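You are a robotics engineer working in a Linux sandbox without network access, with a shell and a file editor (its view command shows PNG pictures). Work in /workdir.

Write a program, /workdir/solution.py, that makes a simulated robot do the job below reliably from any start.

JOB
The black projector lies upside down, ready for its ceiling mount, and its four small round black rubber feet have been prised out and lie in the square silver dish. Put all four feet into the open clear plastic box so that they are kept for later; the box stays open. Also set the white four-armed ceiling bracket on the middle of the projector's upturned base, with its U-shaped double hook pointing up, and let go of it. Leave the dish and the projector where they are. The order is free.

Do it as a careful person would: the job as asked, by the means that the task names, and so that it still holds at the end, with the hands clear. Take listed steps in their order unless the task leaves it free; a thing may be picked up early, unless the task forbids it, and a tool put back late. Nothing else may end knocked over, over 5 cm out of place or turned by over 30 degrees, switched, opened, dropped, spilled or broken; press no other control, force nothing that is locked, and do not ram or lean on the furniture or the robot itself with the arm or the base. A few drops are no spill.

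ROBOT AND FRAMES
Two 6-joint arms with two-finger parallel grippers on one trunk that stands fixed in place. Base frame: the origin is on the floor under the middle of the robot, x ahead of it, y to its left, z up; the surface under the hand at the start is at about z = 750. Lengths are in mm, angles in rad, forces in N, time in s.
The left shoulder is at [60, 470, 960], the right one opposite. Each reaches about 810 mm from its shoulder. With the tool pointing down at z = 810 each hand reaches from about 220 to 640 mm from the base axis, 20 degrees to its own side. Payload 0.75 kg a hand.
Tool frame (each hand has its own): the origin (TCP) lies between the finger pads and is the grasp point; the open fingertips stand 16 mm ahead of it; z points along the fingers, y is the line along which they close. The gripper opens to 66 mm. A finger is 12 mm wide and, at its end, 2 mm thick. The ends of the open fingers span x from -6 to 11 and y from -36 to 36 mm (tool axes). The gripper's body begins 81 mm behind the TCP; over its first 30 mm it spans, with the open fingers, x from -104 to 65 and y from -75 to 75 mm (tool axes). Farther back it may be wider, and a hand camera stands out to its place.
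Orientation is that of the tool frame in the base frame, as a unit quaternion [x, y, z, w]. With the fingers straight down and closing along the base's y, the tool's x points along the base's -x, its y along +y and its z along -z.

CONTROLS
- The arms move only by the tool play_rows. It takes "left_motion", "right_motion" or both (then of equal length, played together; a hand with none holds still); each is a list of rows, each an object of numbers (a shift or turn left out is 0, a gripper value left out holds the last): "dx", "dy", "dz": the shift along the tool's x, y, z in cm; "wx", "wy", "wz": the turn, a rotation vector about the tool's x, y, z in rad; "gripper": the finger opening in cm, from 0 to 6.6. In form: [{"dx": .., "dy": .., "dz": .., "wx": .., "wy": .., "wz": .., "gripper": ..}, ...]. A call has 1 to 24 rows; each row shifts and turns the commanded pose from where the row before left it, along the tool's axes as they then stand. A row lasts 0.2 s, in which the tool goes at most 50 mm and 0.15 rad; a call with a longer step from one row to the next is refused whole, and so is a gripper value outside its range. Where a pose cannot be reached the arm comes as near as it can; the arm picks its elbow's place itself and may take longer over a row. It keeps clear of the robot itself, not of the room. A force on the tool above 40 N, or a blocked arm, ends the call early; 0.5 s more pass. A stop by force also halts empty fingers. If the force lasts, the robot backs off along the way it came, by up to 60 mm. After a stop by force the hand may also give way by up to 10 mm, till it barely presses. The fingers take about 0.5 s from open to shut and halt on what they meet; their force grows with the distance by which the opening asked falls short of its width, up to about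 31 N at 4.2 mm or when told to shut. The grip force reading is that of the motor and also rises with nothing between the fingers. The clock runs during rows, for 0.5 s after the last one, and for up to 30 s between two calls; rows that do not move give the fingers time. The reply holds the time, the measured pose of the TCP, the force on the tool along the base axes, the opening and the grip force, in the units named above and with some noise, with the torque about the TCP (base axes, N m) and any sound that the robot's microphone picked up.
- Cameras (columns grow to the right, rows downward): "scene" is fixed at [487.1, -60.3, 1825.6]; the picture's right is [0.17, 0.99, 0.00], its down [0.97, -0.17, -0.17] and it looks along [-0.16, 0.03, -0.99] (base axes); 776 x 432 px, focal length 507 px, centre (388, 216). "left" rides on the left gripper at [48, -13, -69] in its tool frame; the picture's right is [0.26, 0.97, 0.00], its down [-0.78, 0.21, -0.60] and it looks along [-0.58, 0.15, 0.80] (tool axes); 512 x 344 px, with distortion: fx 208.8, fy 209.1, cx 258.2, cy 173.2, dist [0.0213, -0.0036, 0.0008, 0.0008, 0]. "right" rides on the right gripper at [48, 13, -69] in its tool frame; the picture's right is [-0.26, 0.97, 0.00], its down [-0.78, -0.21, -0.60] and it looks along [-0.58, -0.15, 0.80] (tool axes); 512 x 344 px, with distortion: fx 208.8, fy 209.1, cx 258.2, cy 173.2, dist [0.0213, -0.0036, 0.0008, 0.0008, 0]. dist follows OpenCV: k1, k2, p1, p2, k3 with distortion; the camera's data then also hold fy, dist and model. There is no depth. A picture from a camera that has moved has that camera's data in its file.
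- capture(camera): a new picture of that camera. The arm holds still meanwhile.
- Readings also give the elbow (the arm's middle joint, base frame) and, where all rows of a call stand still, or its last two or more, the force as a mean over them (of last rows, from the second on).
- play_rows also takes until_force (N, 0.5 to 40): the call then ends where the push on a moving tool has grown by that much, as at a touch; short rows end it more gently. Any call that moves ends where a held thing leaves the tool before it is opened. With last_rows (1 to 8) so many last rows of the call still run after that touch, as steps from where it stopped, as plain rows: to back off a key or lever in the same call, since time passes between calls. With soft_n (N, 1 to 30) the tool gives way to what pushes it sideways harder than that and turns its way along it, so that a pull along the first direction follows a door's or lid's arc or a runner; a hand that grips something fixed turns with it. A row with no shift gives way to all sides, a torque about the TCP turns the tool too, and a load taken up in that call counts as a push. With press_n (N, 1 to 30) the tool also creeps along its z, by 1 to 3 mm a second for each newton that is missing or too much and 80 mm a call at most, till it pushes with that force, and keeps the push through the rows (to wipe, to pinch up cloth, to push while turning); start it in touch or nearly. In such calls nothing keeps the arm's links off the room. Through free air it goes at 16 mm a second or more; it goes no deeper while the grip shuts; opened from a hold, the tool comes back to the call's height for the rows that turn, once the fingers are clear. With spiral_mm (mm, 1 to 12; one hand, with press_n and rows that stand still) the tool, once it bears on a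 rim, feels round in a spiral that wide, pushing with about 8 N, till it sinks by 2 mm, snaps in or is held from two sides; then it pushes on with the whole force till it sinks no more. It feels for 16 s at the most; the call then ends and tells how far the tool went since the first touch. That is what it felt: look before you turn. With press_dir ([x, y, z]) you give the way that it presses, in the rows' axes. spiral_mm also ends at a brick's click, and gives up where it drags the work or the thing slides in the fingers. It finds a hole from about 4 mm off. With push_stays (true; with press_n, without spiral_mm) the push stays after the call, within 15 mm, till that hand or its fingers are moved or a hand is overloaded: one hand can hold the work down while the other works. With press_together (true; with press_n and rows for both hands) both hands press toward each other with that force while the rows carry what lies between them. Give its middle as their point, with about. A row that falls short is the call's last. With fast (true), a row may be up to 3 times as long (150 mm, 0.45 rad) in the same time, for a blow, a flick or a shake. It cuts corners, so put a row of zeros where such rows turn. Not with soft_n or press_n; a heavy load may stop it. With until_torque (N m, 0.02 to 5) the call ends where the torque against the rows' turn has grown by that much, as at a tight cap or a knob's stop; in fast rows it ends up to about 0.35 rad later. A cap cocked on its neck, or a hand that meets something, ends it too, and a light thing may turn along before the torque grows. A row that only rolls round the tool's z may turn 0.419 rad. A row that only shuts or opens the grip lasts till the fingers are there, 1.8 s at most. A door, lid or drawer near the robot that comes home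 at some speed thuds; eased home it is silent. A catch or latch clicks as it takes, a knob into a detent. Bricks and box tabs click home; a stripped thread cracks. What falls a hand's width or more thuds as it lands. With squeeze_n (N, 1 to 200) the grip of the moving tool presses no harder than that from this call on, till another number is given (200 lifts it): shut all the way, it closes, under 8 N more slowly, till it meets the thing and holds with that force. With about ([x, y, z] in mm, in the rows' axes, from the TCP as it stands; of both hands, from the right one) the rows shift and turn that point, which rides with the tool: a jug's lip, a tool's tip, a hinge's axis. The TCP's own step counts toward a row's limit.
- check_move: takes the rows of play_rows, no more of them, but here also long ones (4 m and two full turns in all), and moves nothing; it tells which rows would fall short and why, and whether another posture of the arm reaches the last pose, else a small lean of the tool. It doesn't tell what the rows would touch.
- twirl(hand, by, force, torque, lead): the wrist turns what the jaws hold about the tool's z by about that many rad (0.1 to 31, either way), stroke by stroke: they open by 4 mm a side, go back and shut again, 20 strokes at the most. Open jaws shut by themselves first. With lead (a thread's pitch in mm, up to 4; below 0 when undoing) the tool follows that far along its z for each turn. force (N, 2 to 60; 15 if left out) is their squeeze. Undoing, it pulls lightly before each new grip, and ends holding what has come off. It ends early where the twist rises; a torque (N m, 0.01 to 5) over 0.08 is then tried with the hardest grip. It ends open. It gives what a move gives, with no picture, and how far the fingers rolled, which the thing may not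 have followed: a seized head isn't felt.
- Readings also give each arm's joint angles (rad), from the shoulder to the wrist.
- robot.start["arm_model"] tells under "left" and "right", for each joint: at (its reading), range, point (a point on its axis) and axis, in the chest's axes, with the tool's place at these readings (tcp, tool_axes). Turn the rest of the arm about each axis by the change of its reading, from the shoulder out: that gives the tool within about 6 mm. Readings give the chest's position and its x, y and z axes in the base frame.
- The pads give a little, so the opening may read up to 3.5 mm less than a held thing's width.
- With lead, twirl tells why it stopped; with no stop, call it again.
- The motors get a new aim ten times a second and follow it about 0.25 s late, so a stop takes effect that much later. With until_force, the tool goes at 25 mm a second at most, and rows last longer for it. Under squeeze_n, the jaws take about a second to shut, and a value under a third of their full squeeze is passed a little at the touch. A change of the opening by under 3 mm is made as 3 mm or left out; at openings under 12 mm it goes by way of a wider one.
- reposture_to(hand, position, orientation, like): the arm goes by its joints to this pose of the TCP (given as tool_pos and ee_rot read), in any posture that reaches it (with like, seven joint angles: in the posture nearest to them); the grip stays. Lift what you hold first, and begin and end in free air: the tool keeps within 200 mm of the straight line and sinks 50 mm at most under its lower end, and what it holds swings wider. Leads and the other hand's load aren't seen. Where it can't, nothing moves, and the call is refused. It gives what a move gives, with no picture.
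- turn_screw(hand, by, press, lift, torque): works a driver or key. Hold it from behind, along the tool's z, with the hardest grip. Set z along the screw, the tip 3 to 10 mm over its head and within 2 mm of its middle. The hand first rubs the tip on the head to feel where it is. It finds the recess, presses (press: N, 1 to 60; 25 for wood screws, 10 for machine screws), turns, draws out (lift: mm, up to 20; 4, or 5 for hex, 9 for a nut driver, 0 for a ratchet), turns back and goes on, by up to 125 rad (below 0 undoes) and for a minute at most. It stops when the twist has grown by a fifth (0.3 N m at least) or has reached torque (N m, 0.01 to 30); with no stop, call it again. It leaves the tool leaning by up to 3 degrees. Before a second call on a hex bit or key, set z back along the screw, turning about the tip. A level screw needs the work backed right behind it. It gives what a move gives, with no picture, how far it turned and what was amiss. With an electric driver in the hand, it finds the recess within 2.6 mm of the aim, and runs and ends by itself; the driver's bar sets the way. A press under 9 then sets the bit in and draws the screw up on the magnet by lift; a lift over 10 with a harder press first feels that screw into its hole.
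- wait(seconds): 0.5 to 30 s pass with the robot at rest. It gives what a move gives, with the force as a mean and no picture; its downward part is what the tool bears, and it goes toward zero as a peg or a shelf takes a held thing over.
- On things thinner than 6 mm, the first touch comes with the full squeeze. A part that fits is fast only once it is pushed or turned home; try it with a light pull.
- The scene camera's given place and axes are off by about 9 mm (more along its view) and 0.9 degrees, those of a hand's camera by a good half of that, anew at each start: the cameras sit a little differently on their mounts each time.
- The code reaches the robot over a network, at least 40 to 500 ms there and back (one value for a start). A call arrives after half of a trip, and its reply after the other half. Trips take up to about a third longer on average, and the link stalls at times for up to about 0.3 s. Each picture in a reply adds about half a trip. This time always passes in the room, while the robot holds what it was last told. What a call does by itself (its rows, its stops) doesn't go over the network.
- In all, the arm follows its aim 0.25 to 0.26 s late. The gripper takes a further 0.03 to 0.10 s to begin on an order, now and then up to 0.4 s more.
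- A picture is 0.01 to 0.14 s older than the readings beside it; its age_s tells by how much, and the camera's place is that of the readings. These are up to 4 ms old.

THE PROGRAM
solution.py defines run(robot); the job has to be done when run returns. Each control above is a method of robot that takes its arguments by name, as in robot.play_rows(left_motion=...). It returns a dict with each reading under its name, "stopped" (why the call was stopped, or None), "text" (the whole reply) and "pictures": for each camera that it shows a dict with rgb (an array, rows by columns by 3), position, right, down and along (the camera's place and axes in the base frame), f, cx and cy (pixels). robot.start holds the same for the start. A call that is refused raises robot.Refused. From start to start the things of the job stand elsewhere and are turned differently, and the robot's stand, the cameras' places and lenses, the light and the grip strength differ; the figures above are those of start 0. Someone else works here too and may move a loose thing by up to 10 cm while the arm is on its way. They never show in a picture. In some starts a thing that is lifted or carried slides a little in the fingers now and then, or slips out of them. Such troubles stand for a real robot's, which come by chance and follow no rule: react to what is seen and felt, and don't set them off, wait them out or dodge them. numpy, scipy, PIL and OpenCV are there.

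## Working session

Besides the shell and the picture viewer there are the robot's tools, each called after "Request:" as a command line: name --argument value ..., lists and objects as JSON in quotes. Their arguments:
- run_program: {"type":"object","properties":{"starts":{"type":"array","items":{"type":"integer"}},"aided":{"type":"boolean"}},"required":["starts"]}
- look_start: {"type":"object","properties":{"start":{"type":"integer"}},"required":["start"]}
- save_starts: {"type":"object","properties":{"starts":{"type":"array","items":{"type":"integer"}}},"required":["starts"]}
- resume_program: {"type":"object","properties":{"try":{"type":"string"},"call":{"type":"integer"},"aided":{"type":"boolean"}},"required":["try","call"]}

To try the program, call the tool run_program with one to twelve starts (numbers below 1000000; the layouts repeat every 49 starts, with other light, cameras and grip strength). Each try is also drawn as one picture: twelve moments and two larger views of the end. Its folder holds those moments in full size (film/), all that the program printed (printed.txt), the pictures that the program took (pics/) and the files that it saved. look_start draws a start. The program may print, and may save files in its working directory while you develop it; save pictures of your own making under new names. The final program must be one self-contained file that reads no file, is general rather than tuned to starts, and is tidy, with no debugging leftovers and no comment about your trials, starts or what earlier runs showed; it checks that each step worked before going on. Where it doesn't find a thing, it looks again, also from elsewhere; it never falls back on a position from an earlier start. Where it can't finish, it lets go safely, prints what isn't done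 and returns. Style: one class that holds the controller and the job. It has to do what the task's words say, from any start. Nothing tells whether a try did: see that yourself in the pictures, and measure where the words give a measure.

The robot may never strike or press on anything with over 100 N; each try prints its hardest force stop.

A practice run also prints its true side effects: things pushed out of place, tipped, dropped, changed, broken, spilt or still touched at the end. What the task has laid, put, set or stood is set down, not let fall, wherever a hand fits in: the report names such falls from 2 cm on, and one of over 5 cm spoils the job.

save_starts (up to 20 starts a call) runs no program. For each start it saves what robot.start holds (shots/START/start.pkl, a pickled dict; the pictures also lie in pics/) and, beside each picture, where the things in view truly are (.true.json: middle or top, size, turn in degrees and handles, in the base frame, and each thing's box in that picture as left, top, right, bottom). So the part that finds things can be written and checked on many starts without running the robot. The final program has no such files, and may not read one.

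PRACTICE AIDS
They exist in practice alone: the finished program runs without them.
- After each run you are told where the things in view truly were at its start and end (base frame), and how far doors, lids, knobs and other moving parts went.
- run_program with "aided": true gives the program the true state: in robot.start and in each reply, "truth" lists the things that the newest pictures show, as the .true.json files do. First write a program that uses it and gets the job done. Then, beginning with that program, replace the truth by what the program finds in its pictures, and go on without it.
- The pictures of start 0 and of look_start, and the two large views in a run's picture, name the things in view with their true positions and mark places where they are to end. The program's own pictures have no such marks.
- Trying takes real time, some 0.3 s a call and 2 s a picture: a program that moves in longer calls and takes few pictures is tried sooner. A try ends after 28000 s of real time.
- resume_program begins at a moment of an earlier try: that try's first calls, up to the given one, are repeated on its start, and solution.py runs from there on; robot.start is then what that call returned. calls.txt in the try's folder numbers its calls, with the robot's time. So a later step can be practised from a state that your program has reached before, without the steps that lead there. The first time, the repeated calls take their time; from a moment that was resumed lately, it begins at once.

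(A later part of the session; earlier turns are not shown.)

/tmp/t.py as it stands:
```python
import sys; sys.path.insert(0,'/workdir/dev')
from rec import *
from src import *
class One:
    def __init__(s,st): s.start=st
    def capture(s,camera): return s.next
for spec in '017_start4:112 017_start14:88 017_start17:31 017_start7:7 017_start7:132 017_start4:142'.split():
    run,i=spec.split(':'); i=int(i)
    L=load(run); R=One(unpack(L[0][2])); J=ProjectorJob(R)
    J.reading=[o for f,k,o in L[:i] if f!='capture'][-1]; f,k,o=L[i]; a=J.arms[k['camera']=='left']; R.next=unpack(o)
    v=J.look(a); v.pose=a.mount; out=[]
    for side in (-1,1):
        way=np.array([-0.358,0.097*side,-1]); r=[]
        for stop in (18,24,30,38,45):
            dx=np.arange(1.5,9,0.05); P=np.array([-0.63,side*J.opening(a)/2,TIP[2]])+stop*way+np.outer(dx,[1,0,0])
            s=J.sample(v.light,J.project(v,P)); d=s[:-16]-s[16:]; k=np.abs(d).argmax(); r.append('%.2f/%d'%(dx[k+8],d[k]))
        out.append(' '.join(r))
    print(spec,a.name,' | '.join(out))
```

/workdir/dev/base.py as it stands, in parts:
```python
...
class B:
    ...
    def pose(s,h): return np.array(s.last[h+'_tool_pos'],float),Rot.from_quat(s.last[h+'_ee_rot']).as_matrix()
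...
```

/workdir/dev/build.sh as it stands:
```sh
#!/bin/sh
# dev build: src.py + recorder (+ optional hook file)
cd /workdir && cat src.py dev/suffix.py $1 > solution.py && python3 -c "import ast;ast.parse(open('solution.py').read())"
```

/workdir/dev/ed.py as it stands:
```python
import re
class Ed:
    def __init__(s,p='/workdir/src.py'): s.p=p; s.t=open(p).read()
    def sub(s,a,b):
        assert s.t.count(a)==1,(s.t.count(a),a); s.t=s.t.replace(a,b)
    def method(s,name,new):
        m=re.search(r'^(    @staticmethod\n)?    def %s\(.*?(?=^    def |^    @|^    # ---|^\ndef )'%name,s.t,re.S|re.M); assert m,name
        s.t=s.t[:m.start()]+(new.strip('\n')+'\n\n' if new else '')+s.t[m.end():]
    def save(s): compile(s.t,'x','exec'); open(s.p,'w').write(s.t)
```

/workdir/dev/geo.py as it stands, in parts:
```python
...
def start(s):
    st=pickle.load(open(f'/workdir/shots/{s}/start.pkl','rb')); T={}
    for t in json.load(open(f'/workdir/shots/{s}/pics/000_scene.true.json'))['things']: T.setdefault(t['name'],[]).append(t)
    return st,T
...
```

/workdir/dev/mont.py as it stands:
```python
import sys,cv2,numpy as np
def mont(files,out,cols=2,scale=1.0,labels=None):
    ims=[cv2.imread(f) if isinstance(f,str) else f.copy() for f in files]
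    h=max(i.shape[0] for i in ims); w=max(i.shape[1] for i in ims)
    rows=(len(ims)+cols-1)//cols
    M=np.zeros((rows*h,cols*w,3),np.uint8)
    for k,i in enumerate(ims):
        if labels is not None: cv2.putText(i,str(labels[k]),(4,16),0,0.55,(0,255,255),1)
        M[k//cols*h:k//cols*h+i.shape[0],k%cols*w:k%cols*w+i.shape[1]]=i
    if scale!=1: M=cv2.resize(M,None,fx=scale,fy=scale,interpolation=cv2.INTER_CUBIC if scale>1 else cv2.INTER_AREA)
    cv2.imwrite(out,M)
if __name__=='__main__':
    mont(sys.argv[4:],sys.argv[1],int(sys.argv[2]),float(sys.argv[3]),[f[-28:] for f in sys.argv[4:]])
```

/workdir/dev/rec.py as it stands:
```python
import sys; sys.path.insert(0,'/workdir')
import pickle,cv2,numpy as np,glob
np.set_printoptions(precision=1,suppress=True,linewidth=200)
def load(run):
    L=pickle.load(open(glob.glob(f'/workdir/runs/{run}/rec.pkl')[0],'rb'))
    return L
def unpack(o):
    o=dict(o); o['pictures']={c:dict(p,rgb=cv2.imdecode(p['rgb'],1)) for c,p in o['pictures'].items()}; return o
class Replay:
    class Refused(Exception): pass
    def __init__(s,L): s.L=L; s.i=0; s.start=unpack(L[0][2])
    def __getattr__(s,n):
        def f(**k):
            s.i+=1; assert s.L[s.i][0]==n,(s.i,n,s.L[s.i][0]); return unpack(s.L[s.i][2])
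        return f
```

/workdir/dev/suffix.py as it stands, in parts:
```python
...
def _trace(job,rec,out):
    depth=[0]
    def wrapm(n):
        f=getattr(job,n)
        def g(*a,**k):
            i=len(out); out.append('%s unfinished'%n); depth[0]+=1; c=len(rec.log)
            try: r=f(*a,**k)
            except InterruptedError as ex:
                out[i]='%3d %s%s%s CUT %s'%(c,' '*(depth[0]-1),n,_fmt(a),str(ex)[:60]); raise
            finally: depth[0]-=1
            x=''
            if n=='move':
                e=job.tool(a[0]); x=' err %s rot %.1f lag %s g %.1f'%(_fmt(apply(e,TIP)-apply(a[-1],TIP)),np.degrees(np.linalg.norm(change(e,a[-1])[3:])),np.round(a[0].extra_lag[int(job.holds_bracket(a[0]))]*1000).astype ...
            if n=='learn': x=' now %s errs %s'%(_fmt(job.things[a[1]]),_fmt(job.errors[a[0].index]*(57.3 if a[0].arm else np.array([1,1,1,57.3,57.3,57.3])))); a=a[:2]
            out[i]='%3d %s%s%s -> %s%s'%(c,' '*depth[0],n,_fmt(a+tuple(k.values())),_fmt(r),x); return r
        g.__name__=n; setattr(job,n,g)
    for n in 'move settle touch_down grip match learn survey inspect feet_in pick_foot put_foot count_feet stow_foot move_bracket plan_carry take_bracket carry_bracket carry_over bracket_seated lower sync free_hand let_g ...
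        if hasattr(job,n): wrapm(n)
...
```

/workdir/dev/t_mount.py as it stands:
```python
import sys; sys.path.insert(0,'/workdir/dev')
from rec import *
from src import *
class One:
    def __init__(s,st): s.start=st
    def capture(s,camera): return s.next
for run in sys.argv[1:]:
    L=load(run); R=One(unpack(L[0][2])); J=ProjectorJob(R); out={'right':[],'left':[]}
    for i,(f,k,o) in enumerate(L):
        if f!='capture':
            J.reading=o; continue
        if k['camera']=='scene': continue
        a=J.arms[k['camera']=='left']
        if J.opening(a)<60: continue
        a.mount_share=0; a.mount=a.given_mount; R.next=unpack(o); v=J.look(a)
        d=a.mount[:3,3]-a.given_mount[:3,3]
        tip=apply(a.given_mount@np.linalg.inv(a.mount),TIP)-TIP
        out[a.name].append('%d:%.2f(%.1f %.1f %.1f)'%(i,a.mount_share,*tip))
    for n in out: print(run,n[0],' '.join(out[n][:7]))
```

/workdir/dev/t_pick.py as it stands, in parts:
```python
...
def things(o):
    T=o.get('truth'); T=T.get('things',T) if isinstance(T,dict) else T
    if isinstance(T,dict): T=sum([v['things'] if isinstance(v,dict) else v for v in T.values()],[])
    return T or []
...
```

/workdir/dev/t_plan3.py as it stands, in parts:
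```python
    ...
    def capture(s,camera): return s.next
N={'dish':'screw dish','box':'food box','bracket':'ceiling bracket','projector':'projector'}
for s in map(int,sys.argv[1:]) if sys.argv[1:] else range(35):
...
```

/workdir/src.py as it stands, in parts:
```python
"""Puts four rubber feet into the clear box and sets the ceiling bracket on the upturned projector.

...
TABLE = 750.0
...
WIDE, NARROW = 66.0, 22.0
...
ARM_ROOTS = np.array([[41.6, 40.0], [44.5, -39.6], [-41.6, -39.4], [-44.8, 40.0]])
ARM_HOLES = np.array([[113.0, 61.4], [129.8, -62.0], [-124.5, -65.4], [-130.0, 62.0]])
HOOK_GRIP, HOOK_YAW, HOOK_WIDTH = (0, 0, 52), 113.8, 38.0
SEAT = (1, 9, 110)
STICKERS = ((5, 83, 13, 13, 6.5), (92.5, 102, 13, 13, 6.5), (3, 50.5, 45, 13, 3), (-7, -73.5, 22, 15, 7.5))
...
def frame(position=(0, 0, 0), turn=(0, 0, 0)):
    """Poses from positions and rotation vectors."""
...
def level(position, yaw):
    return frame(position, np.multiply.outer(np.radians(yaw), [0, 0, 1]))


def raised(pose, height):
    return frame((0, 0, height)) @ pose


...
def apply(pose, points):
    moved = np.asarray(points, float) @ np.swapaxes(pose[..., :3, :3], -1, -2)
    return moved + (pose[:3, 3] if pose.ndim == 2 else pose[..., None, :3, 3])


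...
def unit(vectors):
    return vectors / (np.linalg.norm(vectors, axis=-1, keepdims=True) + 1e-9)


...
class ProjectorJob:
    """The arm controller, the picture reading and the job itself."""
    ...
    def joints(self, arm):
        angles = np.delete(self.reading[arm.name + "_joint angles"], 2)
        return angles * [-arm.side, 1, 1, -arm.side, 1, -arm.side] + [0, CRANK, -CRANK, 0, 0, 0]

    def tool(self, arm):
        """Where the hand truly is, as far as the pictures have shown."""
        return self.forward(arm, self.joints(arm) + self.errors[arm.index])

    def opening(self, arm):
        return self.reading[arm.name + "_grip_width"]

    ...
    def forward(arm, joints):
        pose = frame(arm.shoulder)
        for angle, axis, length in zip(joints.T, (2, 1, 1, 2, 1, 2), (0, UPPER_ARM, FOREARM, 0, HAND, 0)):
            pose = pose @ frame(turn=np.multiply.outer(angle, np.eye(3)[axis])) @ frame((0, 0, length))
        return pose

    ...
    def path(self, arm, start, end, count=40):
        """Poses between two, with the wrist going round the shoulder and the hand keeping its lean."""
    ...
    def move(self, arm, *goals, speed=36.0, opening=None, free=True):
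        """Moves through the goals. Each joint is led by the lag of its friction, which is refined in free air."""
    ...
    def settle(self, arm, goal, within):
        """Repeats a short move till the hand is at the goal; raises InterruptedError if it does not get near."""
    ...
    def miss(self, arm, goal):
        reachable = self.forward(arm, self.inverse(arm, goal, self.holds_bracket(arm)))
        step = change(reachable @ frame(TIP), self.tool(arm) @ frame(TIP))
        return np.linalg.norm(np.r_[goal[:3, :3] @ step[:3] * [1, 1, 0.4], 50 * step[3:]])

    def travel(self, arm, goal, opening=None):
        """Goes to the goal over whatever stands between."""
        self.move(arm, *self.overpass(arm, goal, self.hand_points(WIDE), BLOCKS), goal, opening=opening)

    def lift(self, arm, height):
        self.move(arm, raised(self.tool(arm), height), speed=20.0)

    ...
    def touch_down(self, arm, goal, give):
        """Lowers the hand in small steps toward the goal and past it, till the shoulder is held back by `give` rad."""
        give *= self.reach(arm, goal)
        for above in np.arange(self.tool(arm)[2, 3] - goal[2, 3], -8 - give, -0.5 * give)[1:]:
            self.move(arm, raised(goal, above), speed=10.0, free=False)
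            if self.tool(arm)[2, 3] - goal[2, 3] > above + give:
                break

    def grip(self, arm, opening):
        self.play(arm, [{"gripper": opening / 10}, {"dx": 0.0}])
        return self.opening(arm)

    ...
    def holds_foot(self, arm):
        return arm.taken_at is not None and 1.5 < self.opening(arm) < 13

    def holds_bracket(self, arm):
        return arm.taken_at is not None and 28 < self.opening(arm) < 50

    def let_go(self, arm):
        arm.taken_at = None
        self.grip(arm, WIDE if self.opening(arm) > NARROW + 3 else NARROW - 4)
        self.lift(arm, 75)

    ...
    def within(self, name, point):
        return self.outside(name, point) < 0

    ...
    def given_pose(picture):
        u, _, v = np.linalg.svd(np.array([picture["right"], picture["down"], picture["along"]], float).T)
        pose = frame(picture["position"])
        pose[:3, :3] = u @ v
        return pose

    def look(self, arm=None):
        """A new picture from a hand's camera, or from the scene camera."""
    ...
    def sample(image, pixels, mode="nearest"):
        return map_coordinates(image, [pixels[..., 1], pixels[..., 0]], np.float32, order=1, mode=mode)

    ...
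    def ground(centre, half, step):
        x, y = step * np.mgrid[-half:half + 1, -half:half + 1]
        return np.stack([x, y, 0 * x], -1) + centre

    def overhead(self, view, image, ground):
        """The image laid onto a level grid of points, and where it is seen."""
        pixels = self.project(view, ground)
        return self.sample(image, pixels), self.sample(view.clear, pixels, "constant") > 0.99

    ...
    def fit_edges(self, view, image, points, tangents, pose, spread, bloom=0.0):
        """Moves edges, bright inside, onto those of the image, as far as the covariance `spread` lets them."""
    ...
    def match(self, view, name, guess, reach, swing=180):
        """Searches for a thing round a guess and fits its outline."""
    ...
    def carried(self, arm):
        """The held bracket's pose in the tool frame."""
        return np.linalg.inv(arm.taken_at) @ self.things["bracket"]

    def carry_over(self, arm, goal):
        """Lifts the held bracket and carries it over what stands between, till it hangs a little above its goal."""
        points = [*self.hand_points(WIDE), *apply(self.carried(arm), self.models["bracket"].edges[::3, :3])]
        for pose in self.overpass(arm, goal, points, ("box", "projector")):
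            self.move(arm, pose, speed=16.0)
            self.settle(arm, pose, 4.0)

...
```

```bash
cd /workdir && sed -i 's/way=np.array(\[-0.358,0.097\*side,-1\])/way=np.array([0.358,0,-1])/; s/np.arange(1.5,9,0.05)/np.arange(-22,3,0.1)/; s/\[-0.63,side/[9.53,side/; s/(18,24,30,38,45)/(10,14,18,24,30,38,45)/' /tmp/t.py && python3 /tmp/t.py
```

```text
017_start4:112 right -16.20/68 -0.90/-86 -1.10/-77 -1.50/-101 -2.10/-83 -15.30/-195 -2.70/-105 | -0.10/-194 -0.20/-193 1.50/-146 1.30/-158 -1.10/-180 -1.30/-198 -1.50/-198
017_start14:88 right -0.80/-147 -1.10/-172 -1.50/-122 -2.10/-114 -2.60/-116 -15.80/-135 -18.40/-167 | -0.20/-142 -0.30/-128 -0.50/-116 -1.20/-111 -1.30/-111 -1.90/-106 -2.30/-182
017_start17:31 right -1.20/-212 -1.70/-212 -2.00/-207 -2.80/-159 -3.50/-201 -0.60/210 -20.70/-215 | -0.90/-97 -1.10/-95 -19.60/108 -2.30/-119 -2.10/-142 -3.70/-97 -15.10/-156
017_start7:7 right -0.20/-110 -0.30/-119 -0.50/-121 -0.50/-198 -0.40/-179 -1.00/-199 -0.70/-186 | 0.30/-114 0.30/-118 0.40/-128 0.00/-151 0.10/-155 -0.10/-162 0.40/-51
017_start7:132 left 1.00/-173 1.40/-169 1.80/-151 1.50/-132 1.70/-180 2.10/-188 2.10/-82 | -0.30/-60 -18.30/76 -20.40/85 -0.40/-89 -0.50/-116 -0.80/-109 -1.00/-104
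017_start4:142 left -14.90/57 -16.10/60 -17.90/66 -20.80/63 -0.90/-110 -0.90/-178 -0.20/-93 | -0.70/-190 -18.70/155 -20.90/163 -1.70/-156 -2.40/-157 -2.70/-186 -14.90/198
```

```bash
cd /workdir && sed -i 's/way=np.array(\[0.358,0,-1\])/way=np.array([-0.358,0.097*side,-1])/; s/np.arange(-22,3,0.1)/np.arange(1.2,7,0.05)/; s/\[9.53,side/[-0.63,side/; s/np.outer(dx,\[1,0,0\])/np.outer(dx,[0,side,0])/' /tmp/t.py && python3 /tmp/t.py; sed -i 's/np.arange(1.2,7,0.05)/np.arange(7,16,0.1)/; s/np.outer(dx,\[0,side,0\])/np.outer(dx,[1,0,0])/; s/np.abs(d).argmax/d.argmax/' /tmp/t.py && python3 /tmp/t.py
```

```text
017_start4:112 right 6.25/1 1.60/3 4.45/2 1.60/2 4.05/2 5.75/2 4.40/4 | 4.55/33 4.40/32 4.50/32 4.35/24 4.40/30 4.45/30 4.45/34
017_start14:88 right 3.65/2 1.60/2 1.60/4 1.60/2 6.15/-2 1.65/-2 3.90/2 | 4.70/21 4.75/24 4.65/21 4.75/19 4.75/15 4.75/16 4.80/16
017_start17:31 right 1.60/1 3.40/1 1.60/1 5.70/1 2.00/3 3.60/1 4.40/1 | 6.00/29 5.95/28 6.00/27 6.00/25 5.95/27 6.00/32 5.90/44
017_start7:7 right 6.55/12 6.55/10 6.55/8 6.55/7 6.55/4 6.55/2 4.25/3 | 4.95/28 4.95/32 4.85/32 4.90/29 4.85/27 4.90/29 4.90/32
017_start7:132 left 3.35/17 3.65/27 3.65/18 3.50/13 3.50/9 3.40/9 3.35/5 | 6.55/6 1.60/5 1.60/5 1.60/3 6.55/-3 6.55/-3 6.55/-2
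017_start4:142 left 4.05/31 4.10/30 4.20/27 4.20/24 4.10/22 4.20/26 4.20/30 | 1.60/3 1.60/2 1.60/2 2.85/1 1.60/1 1.60/1 4.15/0
017_start4:112 right 12.30/2 12.50/2 9.20/10 10.00/35 10.10/29 10.00/25 10.00/26 | 15.10/11 15.10/3 9.00/8 10.20/32 10.20/27 10.20/26 10.20/33
017_start14:88 right 7.80/4 8.40/4 9.50/8 10.10/38 10.10/43 9.80/49 9.90/54 | 10.20/2 9.70/3 9.30/5 10.20/20 10.70/18 10.60/16 10.40/18
017_start17:31 right 12.80/1 11.50/0 9.30/4 9.90/19 9.90/11 10.30/6 9.90/3 | 11.30/1 11.90/1 9.30/8 10.30/32 10.20/29 10.20/30 10.00/39
017_start7:7 right 11.20/2 13.70/1 9.00/7 9.90/26 10.20/14 10.30/9 9.80/8 | 15.10/17 13.30/2 9.10/6 10.30/29 10.40/33 10.20/30 10.30/31
017_start7:132 left 15.10/9 10.40/1 8.70/6 10.40/21 10.10/13 10.30/5 10.20/8 | 8.30/0 13.90/1 9.10/3 10.20/12 11.30/1 14.80/1 12.40/0
017_start4:142 left 15.10/17 8.60/1 9.00/4 10.50/29 10.20/22 10.20/23 10.20/26 | 10.10/0 14.60/1 9.30/4 10.00/28 9.50/6 7.80/0 7.90/0
```

```bash
cd /workdir && cat > /tmp/e3.py <<'EOF'
import sys; sys.path.insert(0,'/workdir/dev')
from ed import Ed
e=Ed()
e.sub('''np.linspace(2, 45, 16), 1),
''','''np.linspace(2, 45, 16), 1),
                   ((9.57, 0), (-0.358, 0.097, -1), np.linspace(25, 45, 6), 1),
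''')
e.sub('''((9.53, 0), (0.358, 0, -1), (1.5, 3), -1),''','''((9.53, 0), (0.358, 0, -1), (1, 2, 3), -1),''')
e.sub('np.linspace(-3, 3, 5), -1))','np.linspace(-3.5, 3.5, 10), -1))')
e.sub('''shifts = np.mgrid[-16:17, -16:17, -16:17].reshape(3, -1).T''','''shifts = np.mgrid[-15:16, -15:16, -30:31:1.5].reshape(3, -1).T @ view.pose[:3, :3].T''')
e.sub('np.clip(rise, -20, 40)','np.clip(rise, -10, 25)')
e.save()
EOF
python3 /tmp/e3.py; export OMP_NUM_THREADS=1; sed -i 's/out\[n\]\[:7\]/out[n][:5]/; s/if J.opening(a)<60: continue/if J.opening(a)<60 or len(out[a.name])>4: continue/' dev/t_mount.py; (python3 dev/t_mount.py 017_start4 017_start14 017_start7 017_start17 011_start1 > /tmp/a.txt & python3 dev/t_mount.py 011_start27 007_start10 007_start25 007_start3 007_start9 > /tmp/b.txt; wait; cat /tmp/a.txt /tmp/b.txt)
```

```text
017_start4 r 7:0.79(1.7 0.4 3.6) 28:0.71(1.6 0.4 3.8) 43:0.74(1.5 0.4 4.1) 63:0.71(1.7 0.4 3.8) 85:0.63(4.2 3.4 -2.5)
017_start4 l 142:0.89(5.7 3.4 -7.1)
017_start14 r 7:0.94(5.8 -1.2 -0.7) 27:0.90(5.9 -1.2 -0.9) 47:0.89(5.9 -1.2 -0.8) 69:0.94(5.9 -1.2 -0.9) 88:0.97(5.8 -1.2 -0.6)
017_start14 l 121:0.83(0.7 -5.6 -3.1)
017_start7 r 7:0.93(-1.7 4.3 -1.9) 30:0.94(-1.7 4.3 -1.9) 53:0.93(-1.7 4.3 -1.9) 74:0.93(-1.7 4.3 -1.9) 96:0.94(-1.7 4.3 -2.0)
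017_start7 l 132:0.90(-8.2 1.4 7.0)
017_start17 r 7:0.77(16.1 0.5 -14.1) 31:0.84(16.0 0.5 -14.0) 56:0.84(16.0 0.5 -13.9) 83:0.84(16.1 0.5 -14.0) 88:0.69(16.0 0.5 -14.0)
017_start17 l 
011_start1 r 7:0.84(7.0 0.4 -11.9) 31:0.87(6.9 0.4 -11.9) 56:0.87(6.9 0.4 -11.9) 81:0.85(6.9 0.4 -11.8) 103:0.91(7.0 0.4 -12.0)
011_start1 l 133:0.81(-4.9 -3.0 1.0) 183:0.82(-4.9 -3.0 0.9)
011_start27 r 7:0.85(-5.8 0.9 5.7) 29:0.84(-5.8 0.9 5.7) 51:0.84(-5.8 0.9 5.8) 74:0.83(-5.7 1.0 5.6) 95:0.88(-5.8 1.0 5.6)
011_start27 l 124:0.84(-7.0 0.1 7.9) 142:0.82(-7.2 0.2 8.5) 160:0.85(-7.2 0.2 8.3) 176:0.85(-7.2 0.2 8.2) 194:0.87(-7.2 0.2 8.4)Traceback (most recent call last):
  File "/workdir/dev/t_mount.py", line 8, in <module>
    L=load(run); R=One(unpack(L[0][2])); J=ProjectorJob(R); out={'right':[],'left':[]}
  File "/workdir/dev/rec.py", line 5, in load
    L=pickle.load(open(glob.glob(f'/workdir/runs/{run}/rec.pkl')[0],'rb'))
                       ~~~~~~~~~~~~~~~~~~~~~~~~~~~~~~~~~~~~~~~~~^^^
IndexError: list index out of range
```

```bash
cd /workdir && cat > /tmp/e4.py <<'EOF'
import sys; sys.path.insert(0,'/workdir/dev')
from ed import Ed
e=Ed()
e.sub('''        camera = self.given_pose(self.reading["pictures"][name])
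        arm.given_mount = arm.mount = np.linalg.inv(self.forward(arm, self.joints(arm))) @ camera
''','''        picture = self.reading["pictures"][name]
        arm.given_mount = arm.mount = np.linalg.inv(self.forward(arm, self.joints(arm))) @ self.given_pose(picture)
        arm.brightest = np.float32(picture["rgb"]).max(-1)
''')
e.sub('''from the outline of the open fingers."""
        arm, points, tangents = view.arm, [], []
''','''from the open fingers, which stay dark while the background changes."""
        arm, points, tangents = view.arm, [], []
        image = arm.brightest = np.maximum(arm.brightest, view.light)
''')
e.sub('self.sample(view.light, pixels + 2.5 * across) - self.sample(view.light, pixels - 2.5 * across)','self.sample(image, pixels + 2.5 * across) - self.sample(image, pixels - 2.5 * across)')
e.sub('self.fit_edges(view, -view.light, points - eye','self.fit_edges(view, -image, points - eye')
e.sub('self.opening(arm) > 0.9 * WIDE and','self.opening(arm) > WIDE - 1 and')
e.save()
EOF
python3 /tmp/e4.py; export OMP_NUM_THREADS=1; ls runs/*/rec.pkl | cut -d/ -f2 | tr '\n' ' '; (python3 dev/t_mount.py 017_start4 017_start14 017_start7 017_start17 > /tmp/a.txt & python3 dev/t_mount.py 011_start1 011_start27 008_start9 010_start4 > /tmp/b.txt; wait; cat /tmp/a.txt /tmp/b.txt)
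```

```text
005_start0 005_start3 008_start1 008_start9 009_start9 010_start1 010_start4 011_start1 011_start17 011_start27 012_start25 015_start25 015_start27 017_start14 017_start17 017_start4 017_start7 017_start4 r 7:0.96(1.5 0.4 3.8) 28:0.96(1.5 0.4 3.8) 43:0.95(1.5 0.4 3.9) 63:0.96(1.7 0.5 3.4) 85:0.95(1.5 0.4 3.9)
017_start4 l 142:0.86(5.8 3.4 -7.2)
017_start14 r 7:0.99(5.8 -1.2 -0.6) 27:0.99(6.1 -1.1 -1.4) 47:0.99(6.1 -1.1 -1.4) 69:0.99(6.1 -1.1 -1.4) 88:0.99(5.9 -1.2 -0.9)
017_start14 l 121:0.84(0.7 -5.6 -3.0)
017_start7 r 7:0.93(-1.7 4.2 -1.7) 30:0.93(-1.5 4.3 -2.3) 53:0.94(-1.7 4.2 -1.8) 74:0.94(-1.7 4.2 -1.8) 96:0.95(-1.7 4.2 -1.8)
017_start7 l 132:0.87(-8.2 1.5 7.1)
017_start17 r 7:0.83(16.1 0.5 -14.0) 31:0.87(16.0 0.5 -14.0) 56:0.85(16.1 0.5 -14.2) 83:0.87(16.0 0.5 -14.0) 88:0.86(16.0 0.5 -14.0)
017_start17 l 
011_start1 r 7:0.86(6.9 0.4 -11.8) 31:0.90(7.0 0.4 -12.0) 56:0.89(6.9 0.4 -11.8) 81:0.89(6.9 0.4 -11.8) 103:0.90(7.0 0.4 -12.0)
011_start1 l 133:0.83(-4.9 -3.0 1.0) 183:0.85(-4.7 -3.1 0.3)
011_start27 r 7:0.96(-5.9 0.9 5.9) 29:0.96(-5.8 0.9 5.9) 51:0.96(-5.6 1.0 5.3) 74:0.95(-5.6 1.0 5.2) 95:0.90(-5.8 1.0 5.7)
011_start27 l 124:0.86(-7.0 0.1 7.9) 142:0.88(-7.0 0.1 7.9) 160:0.88(-7.0 0.1 7.9) 176:0.87(-7.1 0.1 8.0) 194:0.87(-7.1 0.1 8.0)
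008_start9 r 5:0.94(-3.2 -5.1 4.4) 26:0.91(-3.0 -5.0 4.1) 68:0.95(-3.1 -5.1 4.2) 70:0.94(-3.1 -5.0 4.1) 73:0.95(-3.1 -5.0 4.1)
008_start9 l 255:0.87(-6.2 3.1 -2.9) 269:0.87(-6.1 3.0 -2.9) 284:0.89(-6.1 3.0 -3.1) 297:0.88(-6.1 3.0 -3.1) 309:0.89(-6.0 3.0 -3.2)
010_start4 r 
010_start4 l 
```

```bash
cd /workdir && cat > /tmp/e5.py <<'EOF'
import sys; sys.path.insert(0,'/workdir/dev')
from ed import Ed
e=Ed()
e.sub('max(arm.mount_share, 0.55)','max(arm.mount_share, 0.65)')
e.sub('arm.mount_share < 0.9:','arm.mount_share < 0.85:')
e.sub('''        grasp = frame(foot - aimed) @ grasp
        self.settle(arm, raised(grasp, 8), 1.6)
        self.move(arm, raised(grasp, 3), speed=10.0, free=False)
        self.grip(arm, 14)
        self.touch_down(arm, grasp, 0.006)
        if self.miss(arm, grasp) < 4.5:
            arm.taken_at = self.tool(arm)
            self.grip(arm, 0)
        self.lift(arm, 30)
        return self.holds_foot(arm)
''','''        self.pinch(arm, frame(foot - aimed) @ grasp)
        self.lift(arm, 15)
        if self.holds_foot(arm) and self.within("dish", foot):
            view = self.look(arm)
            standing, lifted = (self.match(view, "dish", raised(self.things["dish"], up), 12, 5) for up in (0, 15))
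            if lifted.matched > standing.matched + 0.05:
                raise InterruptedError("the dish came up with the foot")
        return self.holds_foot(arm)

    def pinch(self, arm, grasp):
        """Feels for the floor, eases the fingertips off it so that they do not drag it along, and shuts them."""
        self.settle(arm, raised(grasp, 8), 1.6)
        self.touch_down(arm, grasp, 0.006)
        floor = raised(grasp, self.height_over(arm, grasp))
        for above in (1.2, 0.5, 0.0, -0.5):
            self.move(arm, raised(floor, above), speed=10.0, free=False)
            if self.height_over(arm, floor) < 1.8:
                break
        if self.miss(arm, grasp) < 4.5:
            arm.taken_at = self.tool(arm)
            self.grip(arm, 0)
''')
e.method('lower','''
    def height_over(self, arm, goal):
        return self.tool(arm)[2, 3] - goal[2, 3]

    def lower(self, arm, goal):
        """Goes down to the goal in stages; raises InterruptedError if something is in the way."""
        height = self.height_over(arm, goal)
        for above in np.linspace(height, 0, 2 + int(abs(height) / 25))[1:]:
            self.move(arm, raised(goal, above), speed=10.0, free=False)
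            if self.height_over(arm, goal) > above + 8 or self.miss(arm, raised(goal, above)) > 9:
                raise InterruptedError("something is in the way below the hand")
''')
e.sub('np.arange(self.tool(arm)[2, 3] - goal[2, 3], -8','np.arange(self.height_over(arm, goal), -8')
e.sub('if self.tool(arm)[2, 3] - goal[2, 3] > above + give','if self.height_over(arm, goal) > above + give')
e.method('free_hand','''
    def free_hand(self, arm):
        """Puts what the hand holds back where it was taken, or else straight down, lets go and draws the hand up."""
        with suppress(InterruptedError):
            if arm.taken_at is not None and np.linalg.norm((self.tool(arm) - arm.taken_at)[:2, 3]) > 25:
                if self.holds_bracket(arm):
                    self.carry_over(arm, arm.taken_at)
                elif self.holds_foot(arm):
                    self.travel(arm, raised(arm.taken_at, 25))
            if self.holds_foot(arm):
                self.lower(arm, raised(arm.taken_at, 2))
        for _ in range(3):
            with suppress(InterruptedError):
                if self.holds_bracket(arm):
                    hanging = self.tool(arm) @ self.carried(arm)
                    self.touch_down(arm, raised(self.tool(arm), TABLE - hanging[2, 3]), 0.016)
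                self.let_go(arm)
                return
''')
e.save()
EOF
python3 /tmp/e5.py && cat > dev/t_end.py <<'EOF'
import sys; sys.path.insert(0,'/workdir/dev')
from t_pick import *
for run in sys.argv[1:]:
    L=load(run); last={}; first={}
    for f,k,o in L:
        for t in things(o): last[t['name']]=t; first.setdefault(t['name'],t)
    b,p=last['ceiling bracket'],last['projector']; a=np.radians(p['yaw']); d=np.subtract(b['centre'],p['centre'])
    print(run,'seat (%.0f %.0f) z%d yaw %.0f tilt %d'%(d[0]*np.cos(a)+d[1]*np.sin(a),-d[0]*np.sin(a)+d[1]*np.cos(a),b['centre'][2],(b['yaw']+44.2-p['yaw']+90)%360-90,b['tilt']),
      ' '.join('%s %.0f/%.0f'%(n[-4:],np.linalg.norm(np.subtract(last[n]['centre'],first[n]['centre'])),last[n]['yaw']-first[n]['yaw']) for n in ('screw dish','food box','projector')),'stops',[i for i,x in enumerate(L) if x[2].get('stopped')])
EOF
python3 dev/t_end.py 011_start1 011_start27 017_start7 017_start14 017_start4; python3 - <<'EOF'
import cv2,sys,glob
sys.path.insert(0,'/workdir/dev')
from mont import mont
ims=[]
for r in '011_start1 017_start7 017_start14 017_start4'.split():
    im=cv2.imread(f'/workdir/runs/{r}/film.png'); ims.append(im[620:980,0:640])
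mont(ims,'/tmp/m.png',2,1.2)
EOF
```

```text
011_start1 seat (-2 19) z884 yaw -2 tilt 0 dish 24/-2  box 0/0 ctor 0/0 stops [141]
011_start27 seat (5 12) z884 yaw 180 tilt 0 dish 45/-17  box 0/0 ctor 0/0 stops [114, 116, 132, 134, 150, 152, 166, 168, 184, 186, 201, 203, 217, 219, 233, 235, 252, 299, 301]
017_start7 seat (0 8) z889 yaw 180 tilt 4 dish 1/0  box 0/0 ctor 0/0 stops []
017_start14 seat (-2 8) z889 yaw 0 tilt 4 dish 16/1  box 2/0 ctor 0/0 stops []
017_start4 seat (4 8) z889 yaw 0 tilt 4 dish 27/1  box 0/0 ctor 0/0 stops []
```

View /tmp/m.png

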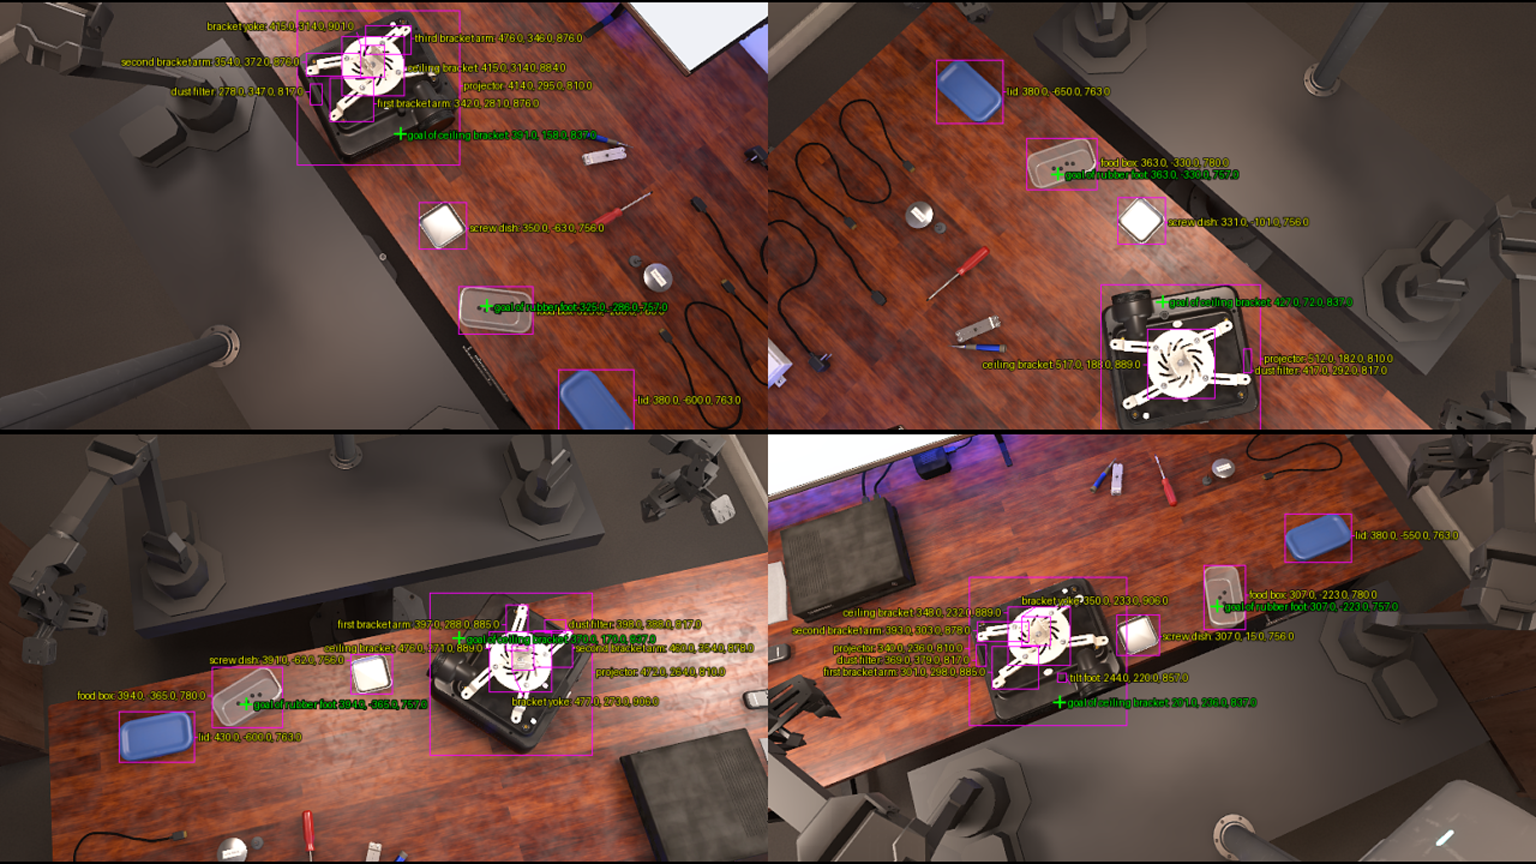

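```bash
cd /workdir && cat dev/geo.py | head -30; cat > /tmp/t.py <<'EOF'
import sys; sys.path.insert(0,'/workdir/dev'); sys.path.insert(0,'/workdir')
import geo
from src import *
from mont import mont
class Fake:
    def __init__(s,st): s.start=st; s.next=st
    def capture(s,camera): return s.next
r=[]
for s in range(35):
    st,T=geo.start(s); p=T['projector'][0]; c=np.array(st['pictures']['left']['position']); P=level((*p['centre'][:2],750),p['yaw'])
    d=apply(P,(0,-40,110))-c; r.append((np.linalg.norm(d)/max(0.05,unit(d)@st['pictures']['left']['along'])**2,s))
r.sort(); print(r[:6])
ims=[np.ascontiguousarray(np.uint8(255*(geo.start(s)[0]['pictures']['left']['rgb'][...,::-1]/255.)**0.5)) for _,s in r[:6]]
mont(ims,'/tmp/m.png',3,1,[s for _,s in r[:6]])
EOF
python3 /tmp/t.py
```

```text
import numpy as np, cv2, pickle
from scipy.spatial.transform import Rotation as Rot
from scipy.optimize import least_squares
np.set_printoptions(precision=2,suppress=True,linewidth=170)
def cam(p):
    R=np.array([p['right'],p['down'],p['along']]).T; u,_,v=np.linalg.svd(R)
    return np.array(p['position'],float),u@v
def K(p): return np.array([[p['f'],0,p['cx']],[0,p.get('fy',p['f']),p['cy']],[0,0,1.]])
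def proj(p,X,c=None):
    t,R=c or cam(p); Y=(np.asarray(X,float).reshape(-1,3)-t)@R
    x,y=Y[:,0]/Y[:,2],Y[:,1]/Y[:,2]
    k1,k2,p1,p2,k3=p.get('dist',np.zeros(5)); r=np.minimum(x*x+y*y,4); g=1+k1*r+k2*r*r
    uv=np.c_[(x*g+2*p1*x*y+p2*(r+2*x*x))*p['f']+p['cx'],(y*g+p1*(r+2*y*y)+2*p2*x*y)*p.get('fy',p['f'])+p['cy']]
    uv[Y[:,2]<1]=-1000
    return uv
def rays(p,uv,c=None):
    t,R=c or cam(p); n=cv2.undistortPoints(np.asarray(uv,float).reshape(-1,1,2),K(p),np.array(p.get('dist',np.zeros(5)),float)).reshape(-1,2)
    return np.c_[n,np.ones(len(n))]@R.T
def onplane(p,uv,z,c=None):
    t,R=c or cam(p); d=rays(p,uv,c); return t+d*((z-t[2])/d[:,2:3])
def ortho(p,cen,half,res,z,c=None):
    g=np.arange(-half,half+1e-6,res); X,Y=np.meshgrid(cen[0]+g,cen[1]+g,indexing='ij')
    uv=proj(p,np.c_[X.ravel(),Y.ravel(),np.full(X.size,z)],c).astype(np.float32).reshape(X.shape+(2,))
    return cv2.remap(p['rgb'],uv[...,0],uv[...,1],cv2.INTER_CUBIC)
def pert(c,x): return c[0]+x[:3],Rot.from_rotvec(x[3:6]).as_matrix()@c[1]
def pnp(p,X,uv):
    c=cam(p); r=least_squares(lambda x:(proj(p,X,pert(c,x))-uv).ravel(),np.zeros(6)); return pert(c,r.x),r
def toolerr(p,c,tcp):
    t0,R0=cam(p); D=c[1]@R0.T
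    return D@(np.array(tcp)-t0)+c[0]-tcp,np.degrees(Rot.from_matrix(D).as_rotvec())
[(np.float64(321.84137295451643), 19), (np.float64(322.6631536130609), 7), (np.float64(324.83694519421164), 21), (np.float64(349.5282394932813), 12), (np.float64(360.9268194648189), 13), (np.float64(361.8776332154843), 17)]
```

View /tmp/m.png

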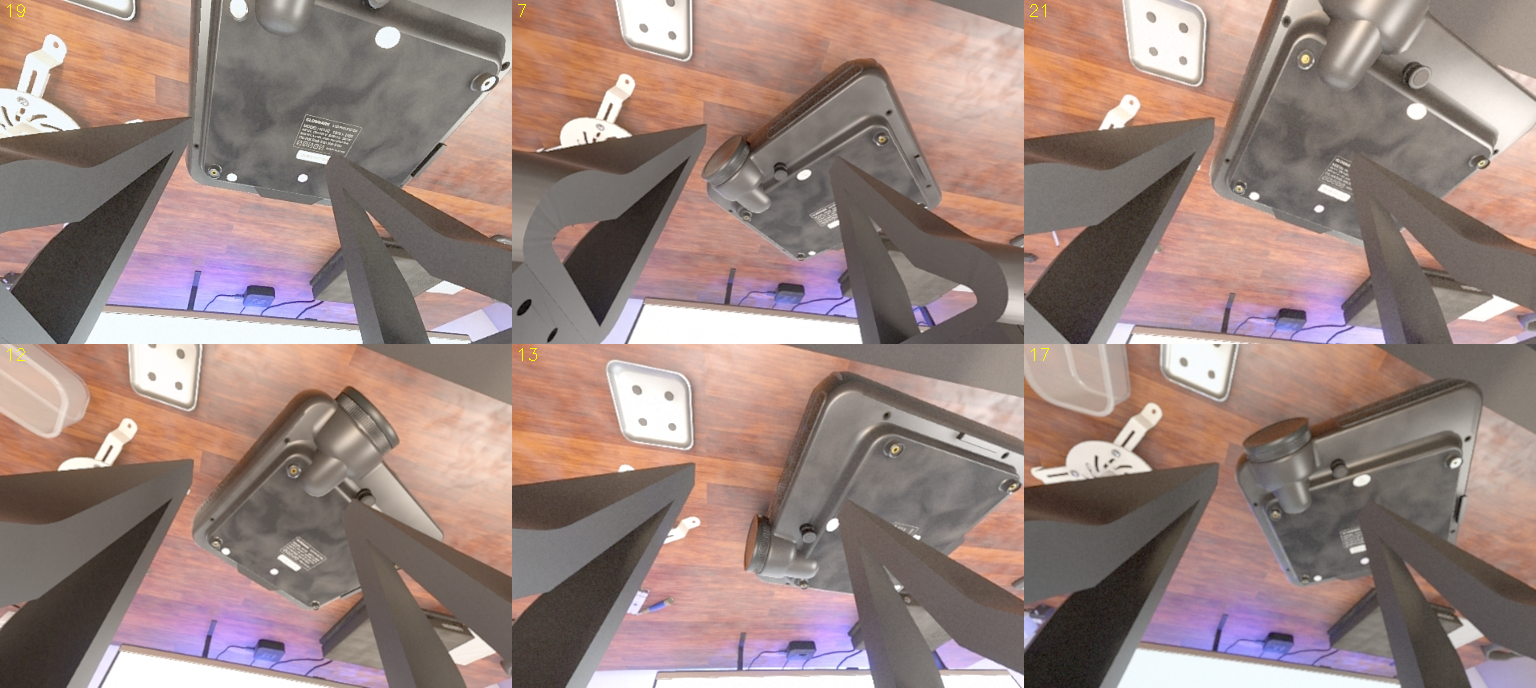

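```bash
cd /workdir && cat > /tmp/t.py <<'EOF'
import sys; sys.path.insert(0,'/workdir/dev'); sys.path.insert(0,'/workdir')
import geo
from src import *
class Fake:
    def __init__(s,st): s.start=st; s.next=st
    def capture(s,camera): return s.next
A=[]
for s in range(35):
    st,T=geo.start(s); p=T['projector'][0]; J=ProjectorJob(Fake(st)); v=J.look()
    f=J.match(v,'projector',level((*p['centre'][:2],750),p['yaw']),40,10)
    if f.matched<0.45: continue
    g=apply(f.pose,J.ground((0,0,114),340,0.5).reshape(-1,3)).reshape(681,681,3)
    im=np.stack([J.overhead(v,np.float32(st['pictures']['scene']['rgb'][...,c]),g)[0] for c in (2,1,0)],-1); A.append(im)
M=np.median(A,0); print(len(A)); M=np.ascontiguousarray(np.uint8(255*np.clip(M/160,0,1)**0.6)); np.save('/tmp/M.npy',M)
out=[]
for (x,y,yaw) in ((1,8,0),(1,9,18)):
    I=M.copy()
    for k in range(-150,151,50):
        cv2.line(I,(340+2*k,0),(340+2*k,680),(90,60,0)); cv2.line(I,(0,340+2*k),(680,340+2*k),(90,60,0)); cv2.putText(I,'y%d'%k,(340+2*k,12),0,.4,(0,255,255)); cv2.putText(I,'x%d'%k,(0,340+2*k),0,.4,(0,255,255))
    for fl,c in ((0,(0,255,0)),(180,(0,0,255))):
      for al in (1,-24):
        for p in apply(level((x,y,0),yaw+fl),np.pad(ARM_HOLES+al*unit(ARM_HOLES-ARM_ROOTS),((0,0),(0,1)))): cv2.circle(I,(int(340+2*p[1]),int(340+2*p[0])),21,c,1)
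    out.append(I)
cv2.imwrite('/tmp/m.png',np.hstack(out))
EOF
OMP_NUM_THREADS=1 python3 /tmp/t.py
```

```text
35
```

View /tmp/m.png

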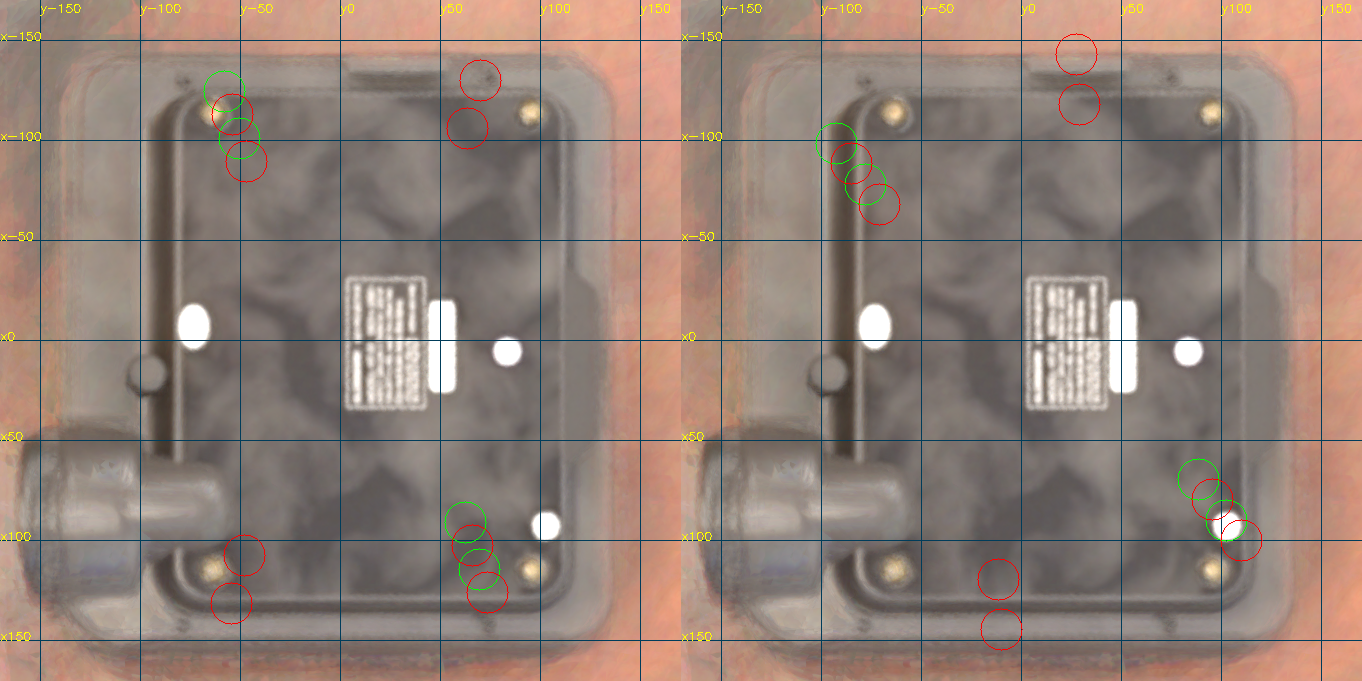

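```bash
cd /workdir && sed -i 's/^SEAT = (1, 9, 110)/SEAT = (2, 14, 112)/' src.py && sed -i 's/ let_go find/ let_go find pinch/' dev/suffix.py && dev/build.sh
```

```text
(no output)
```

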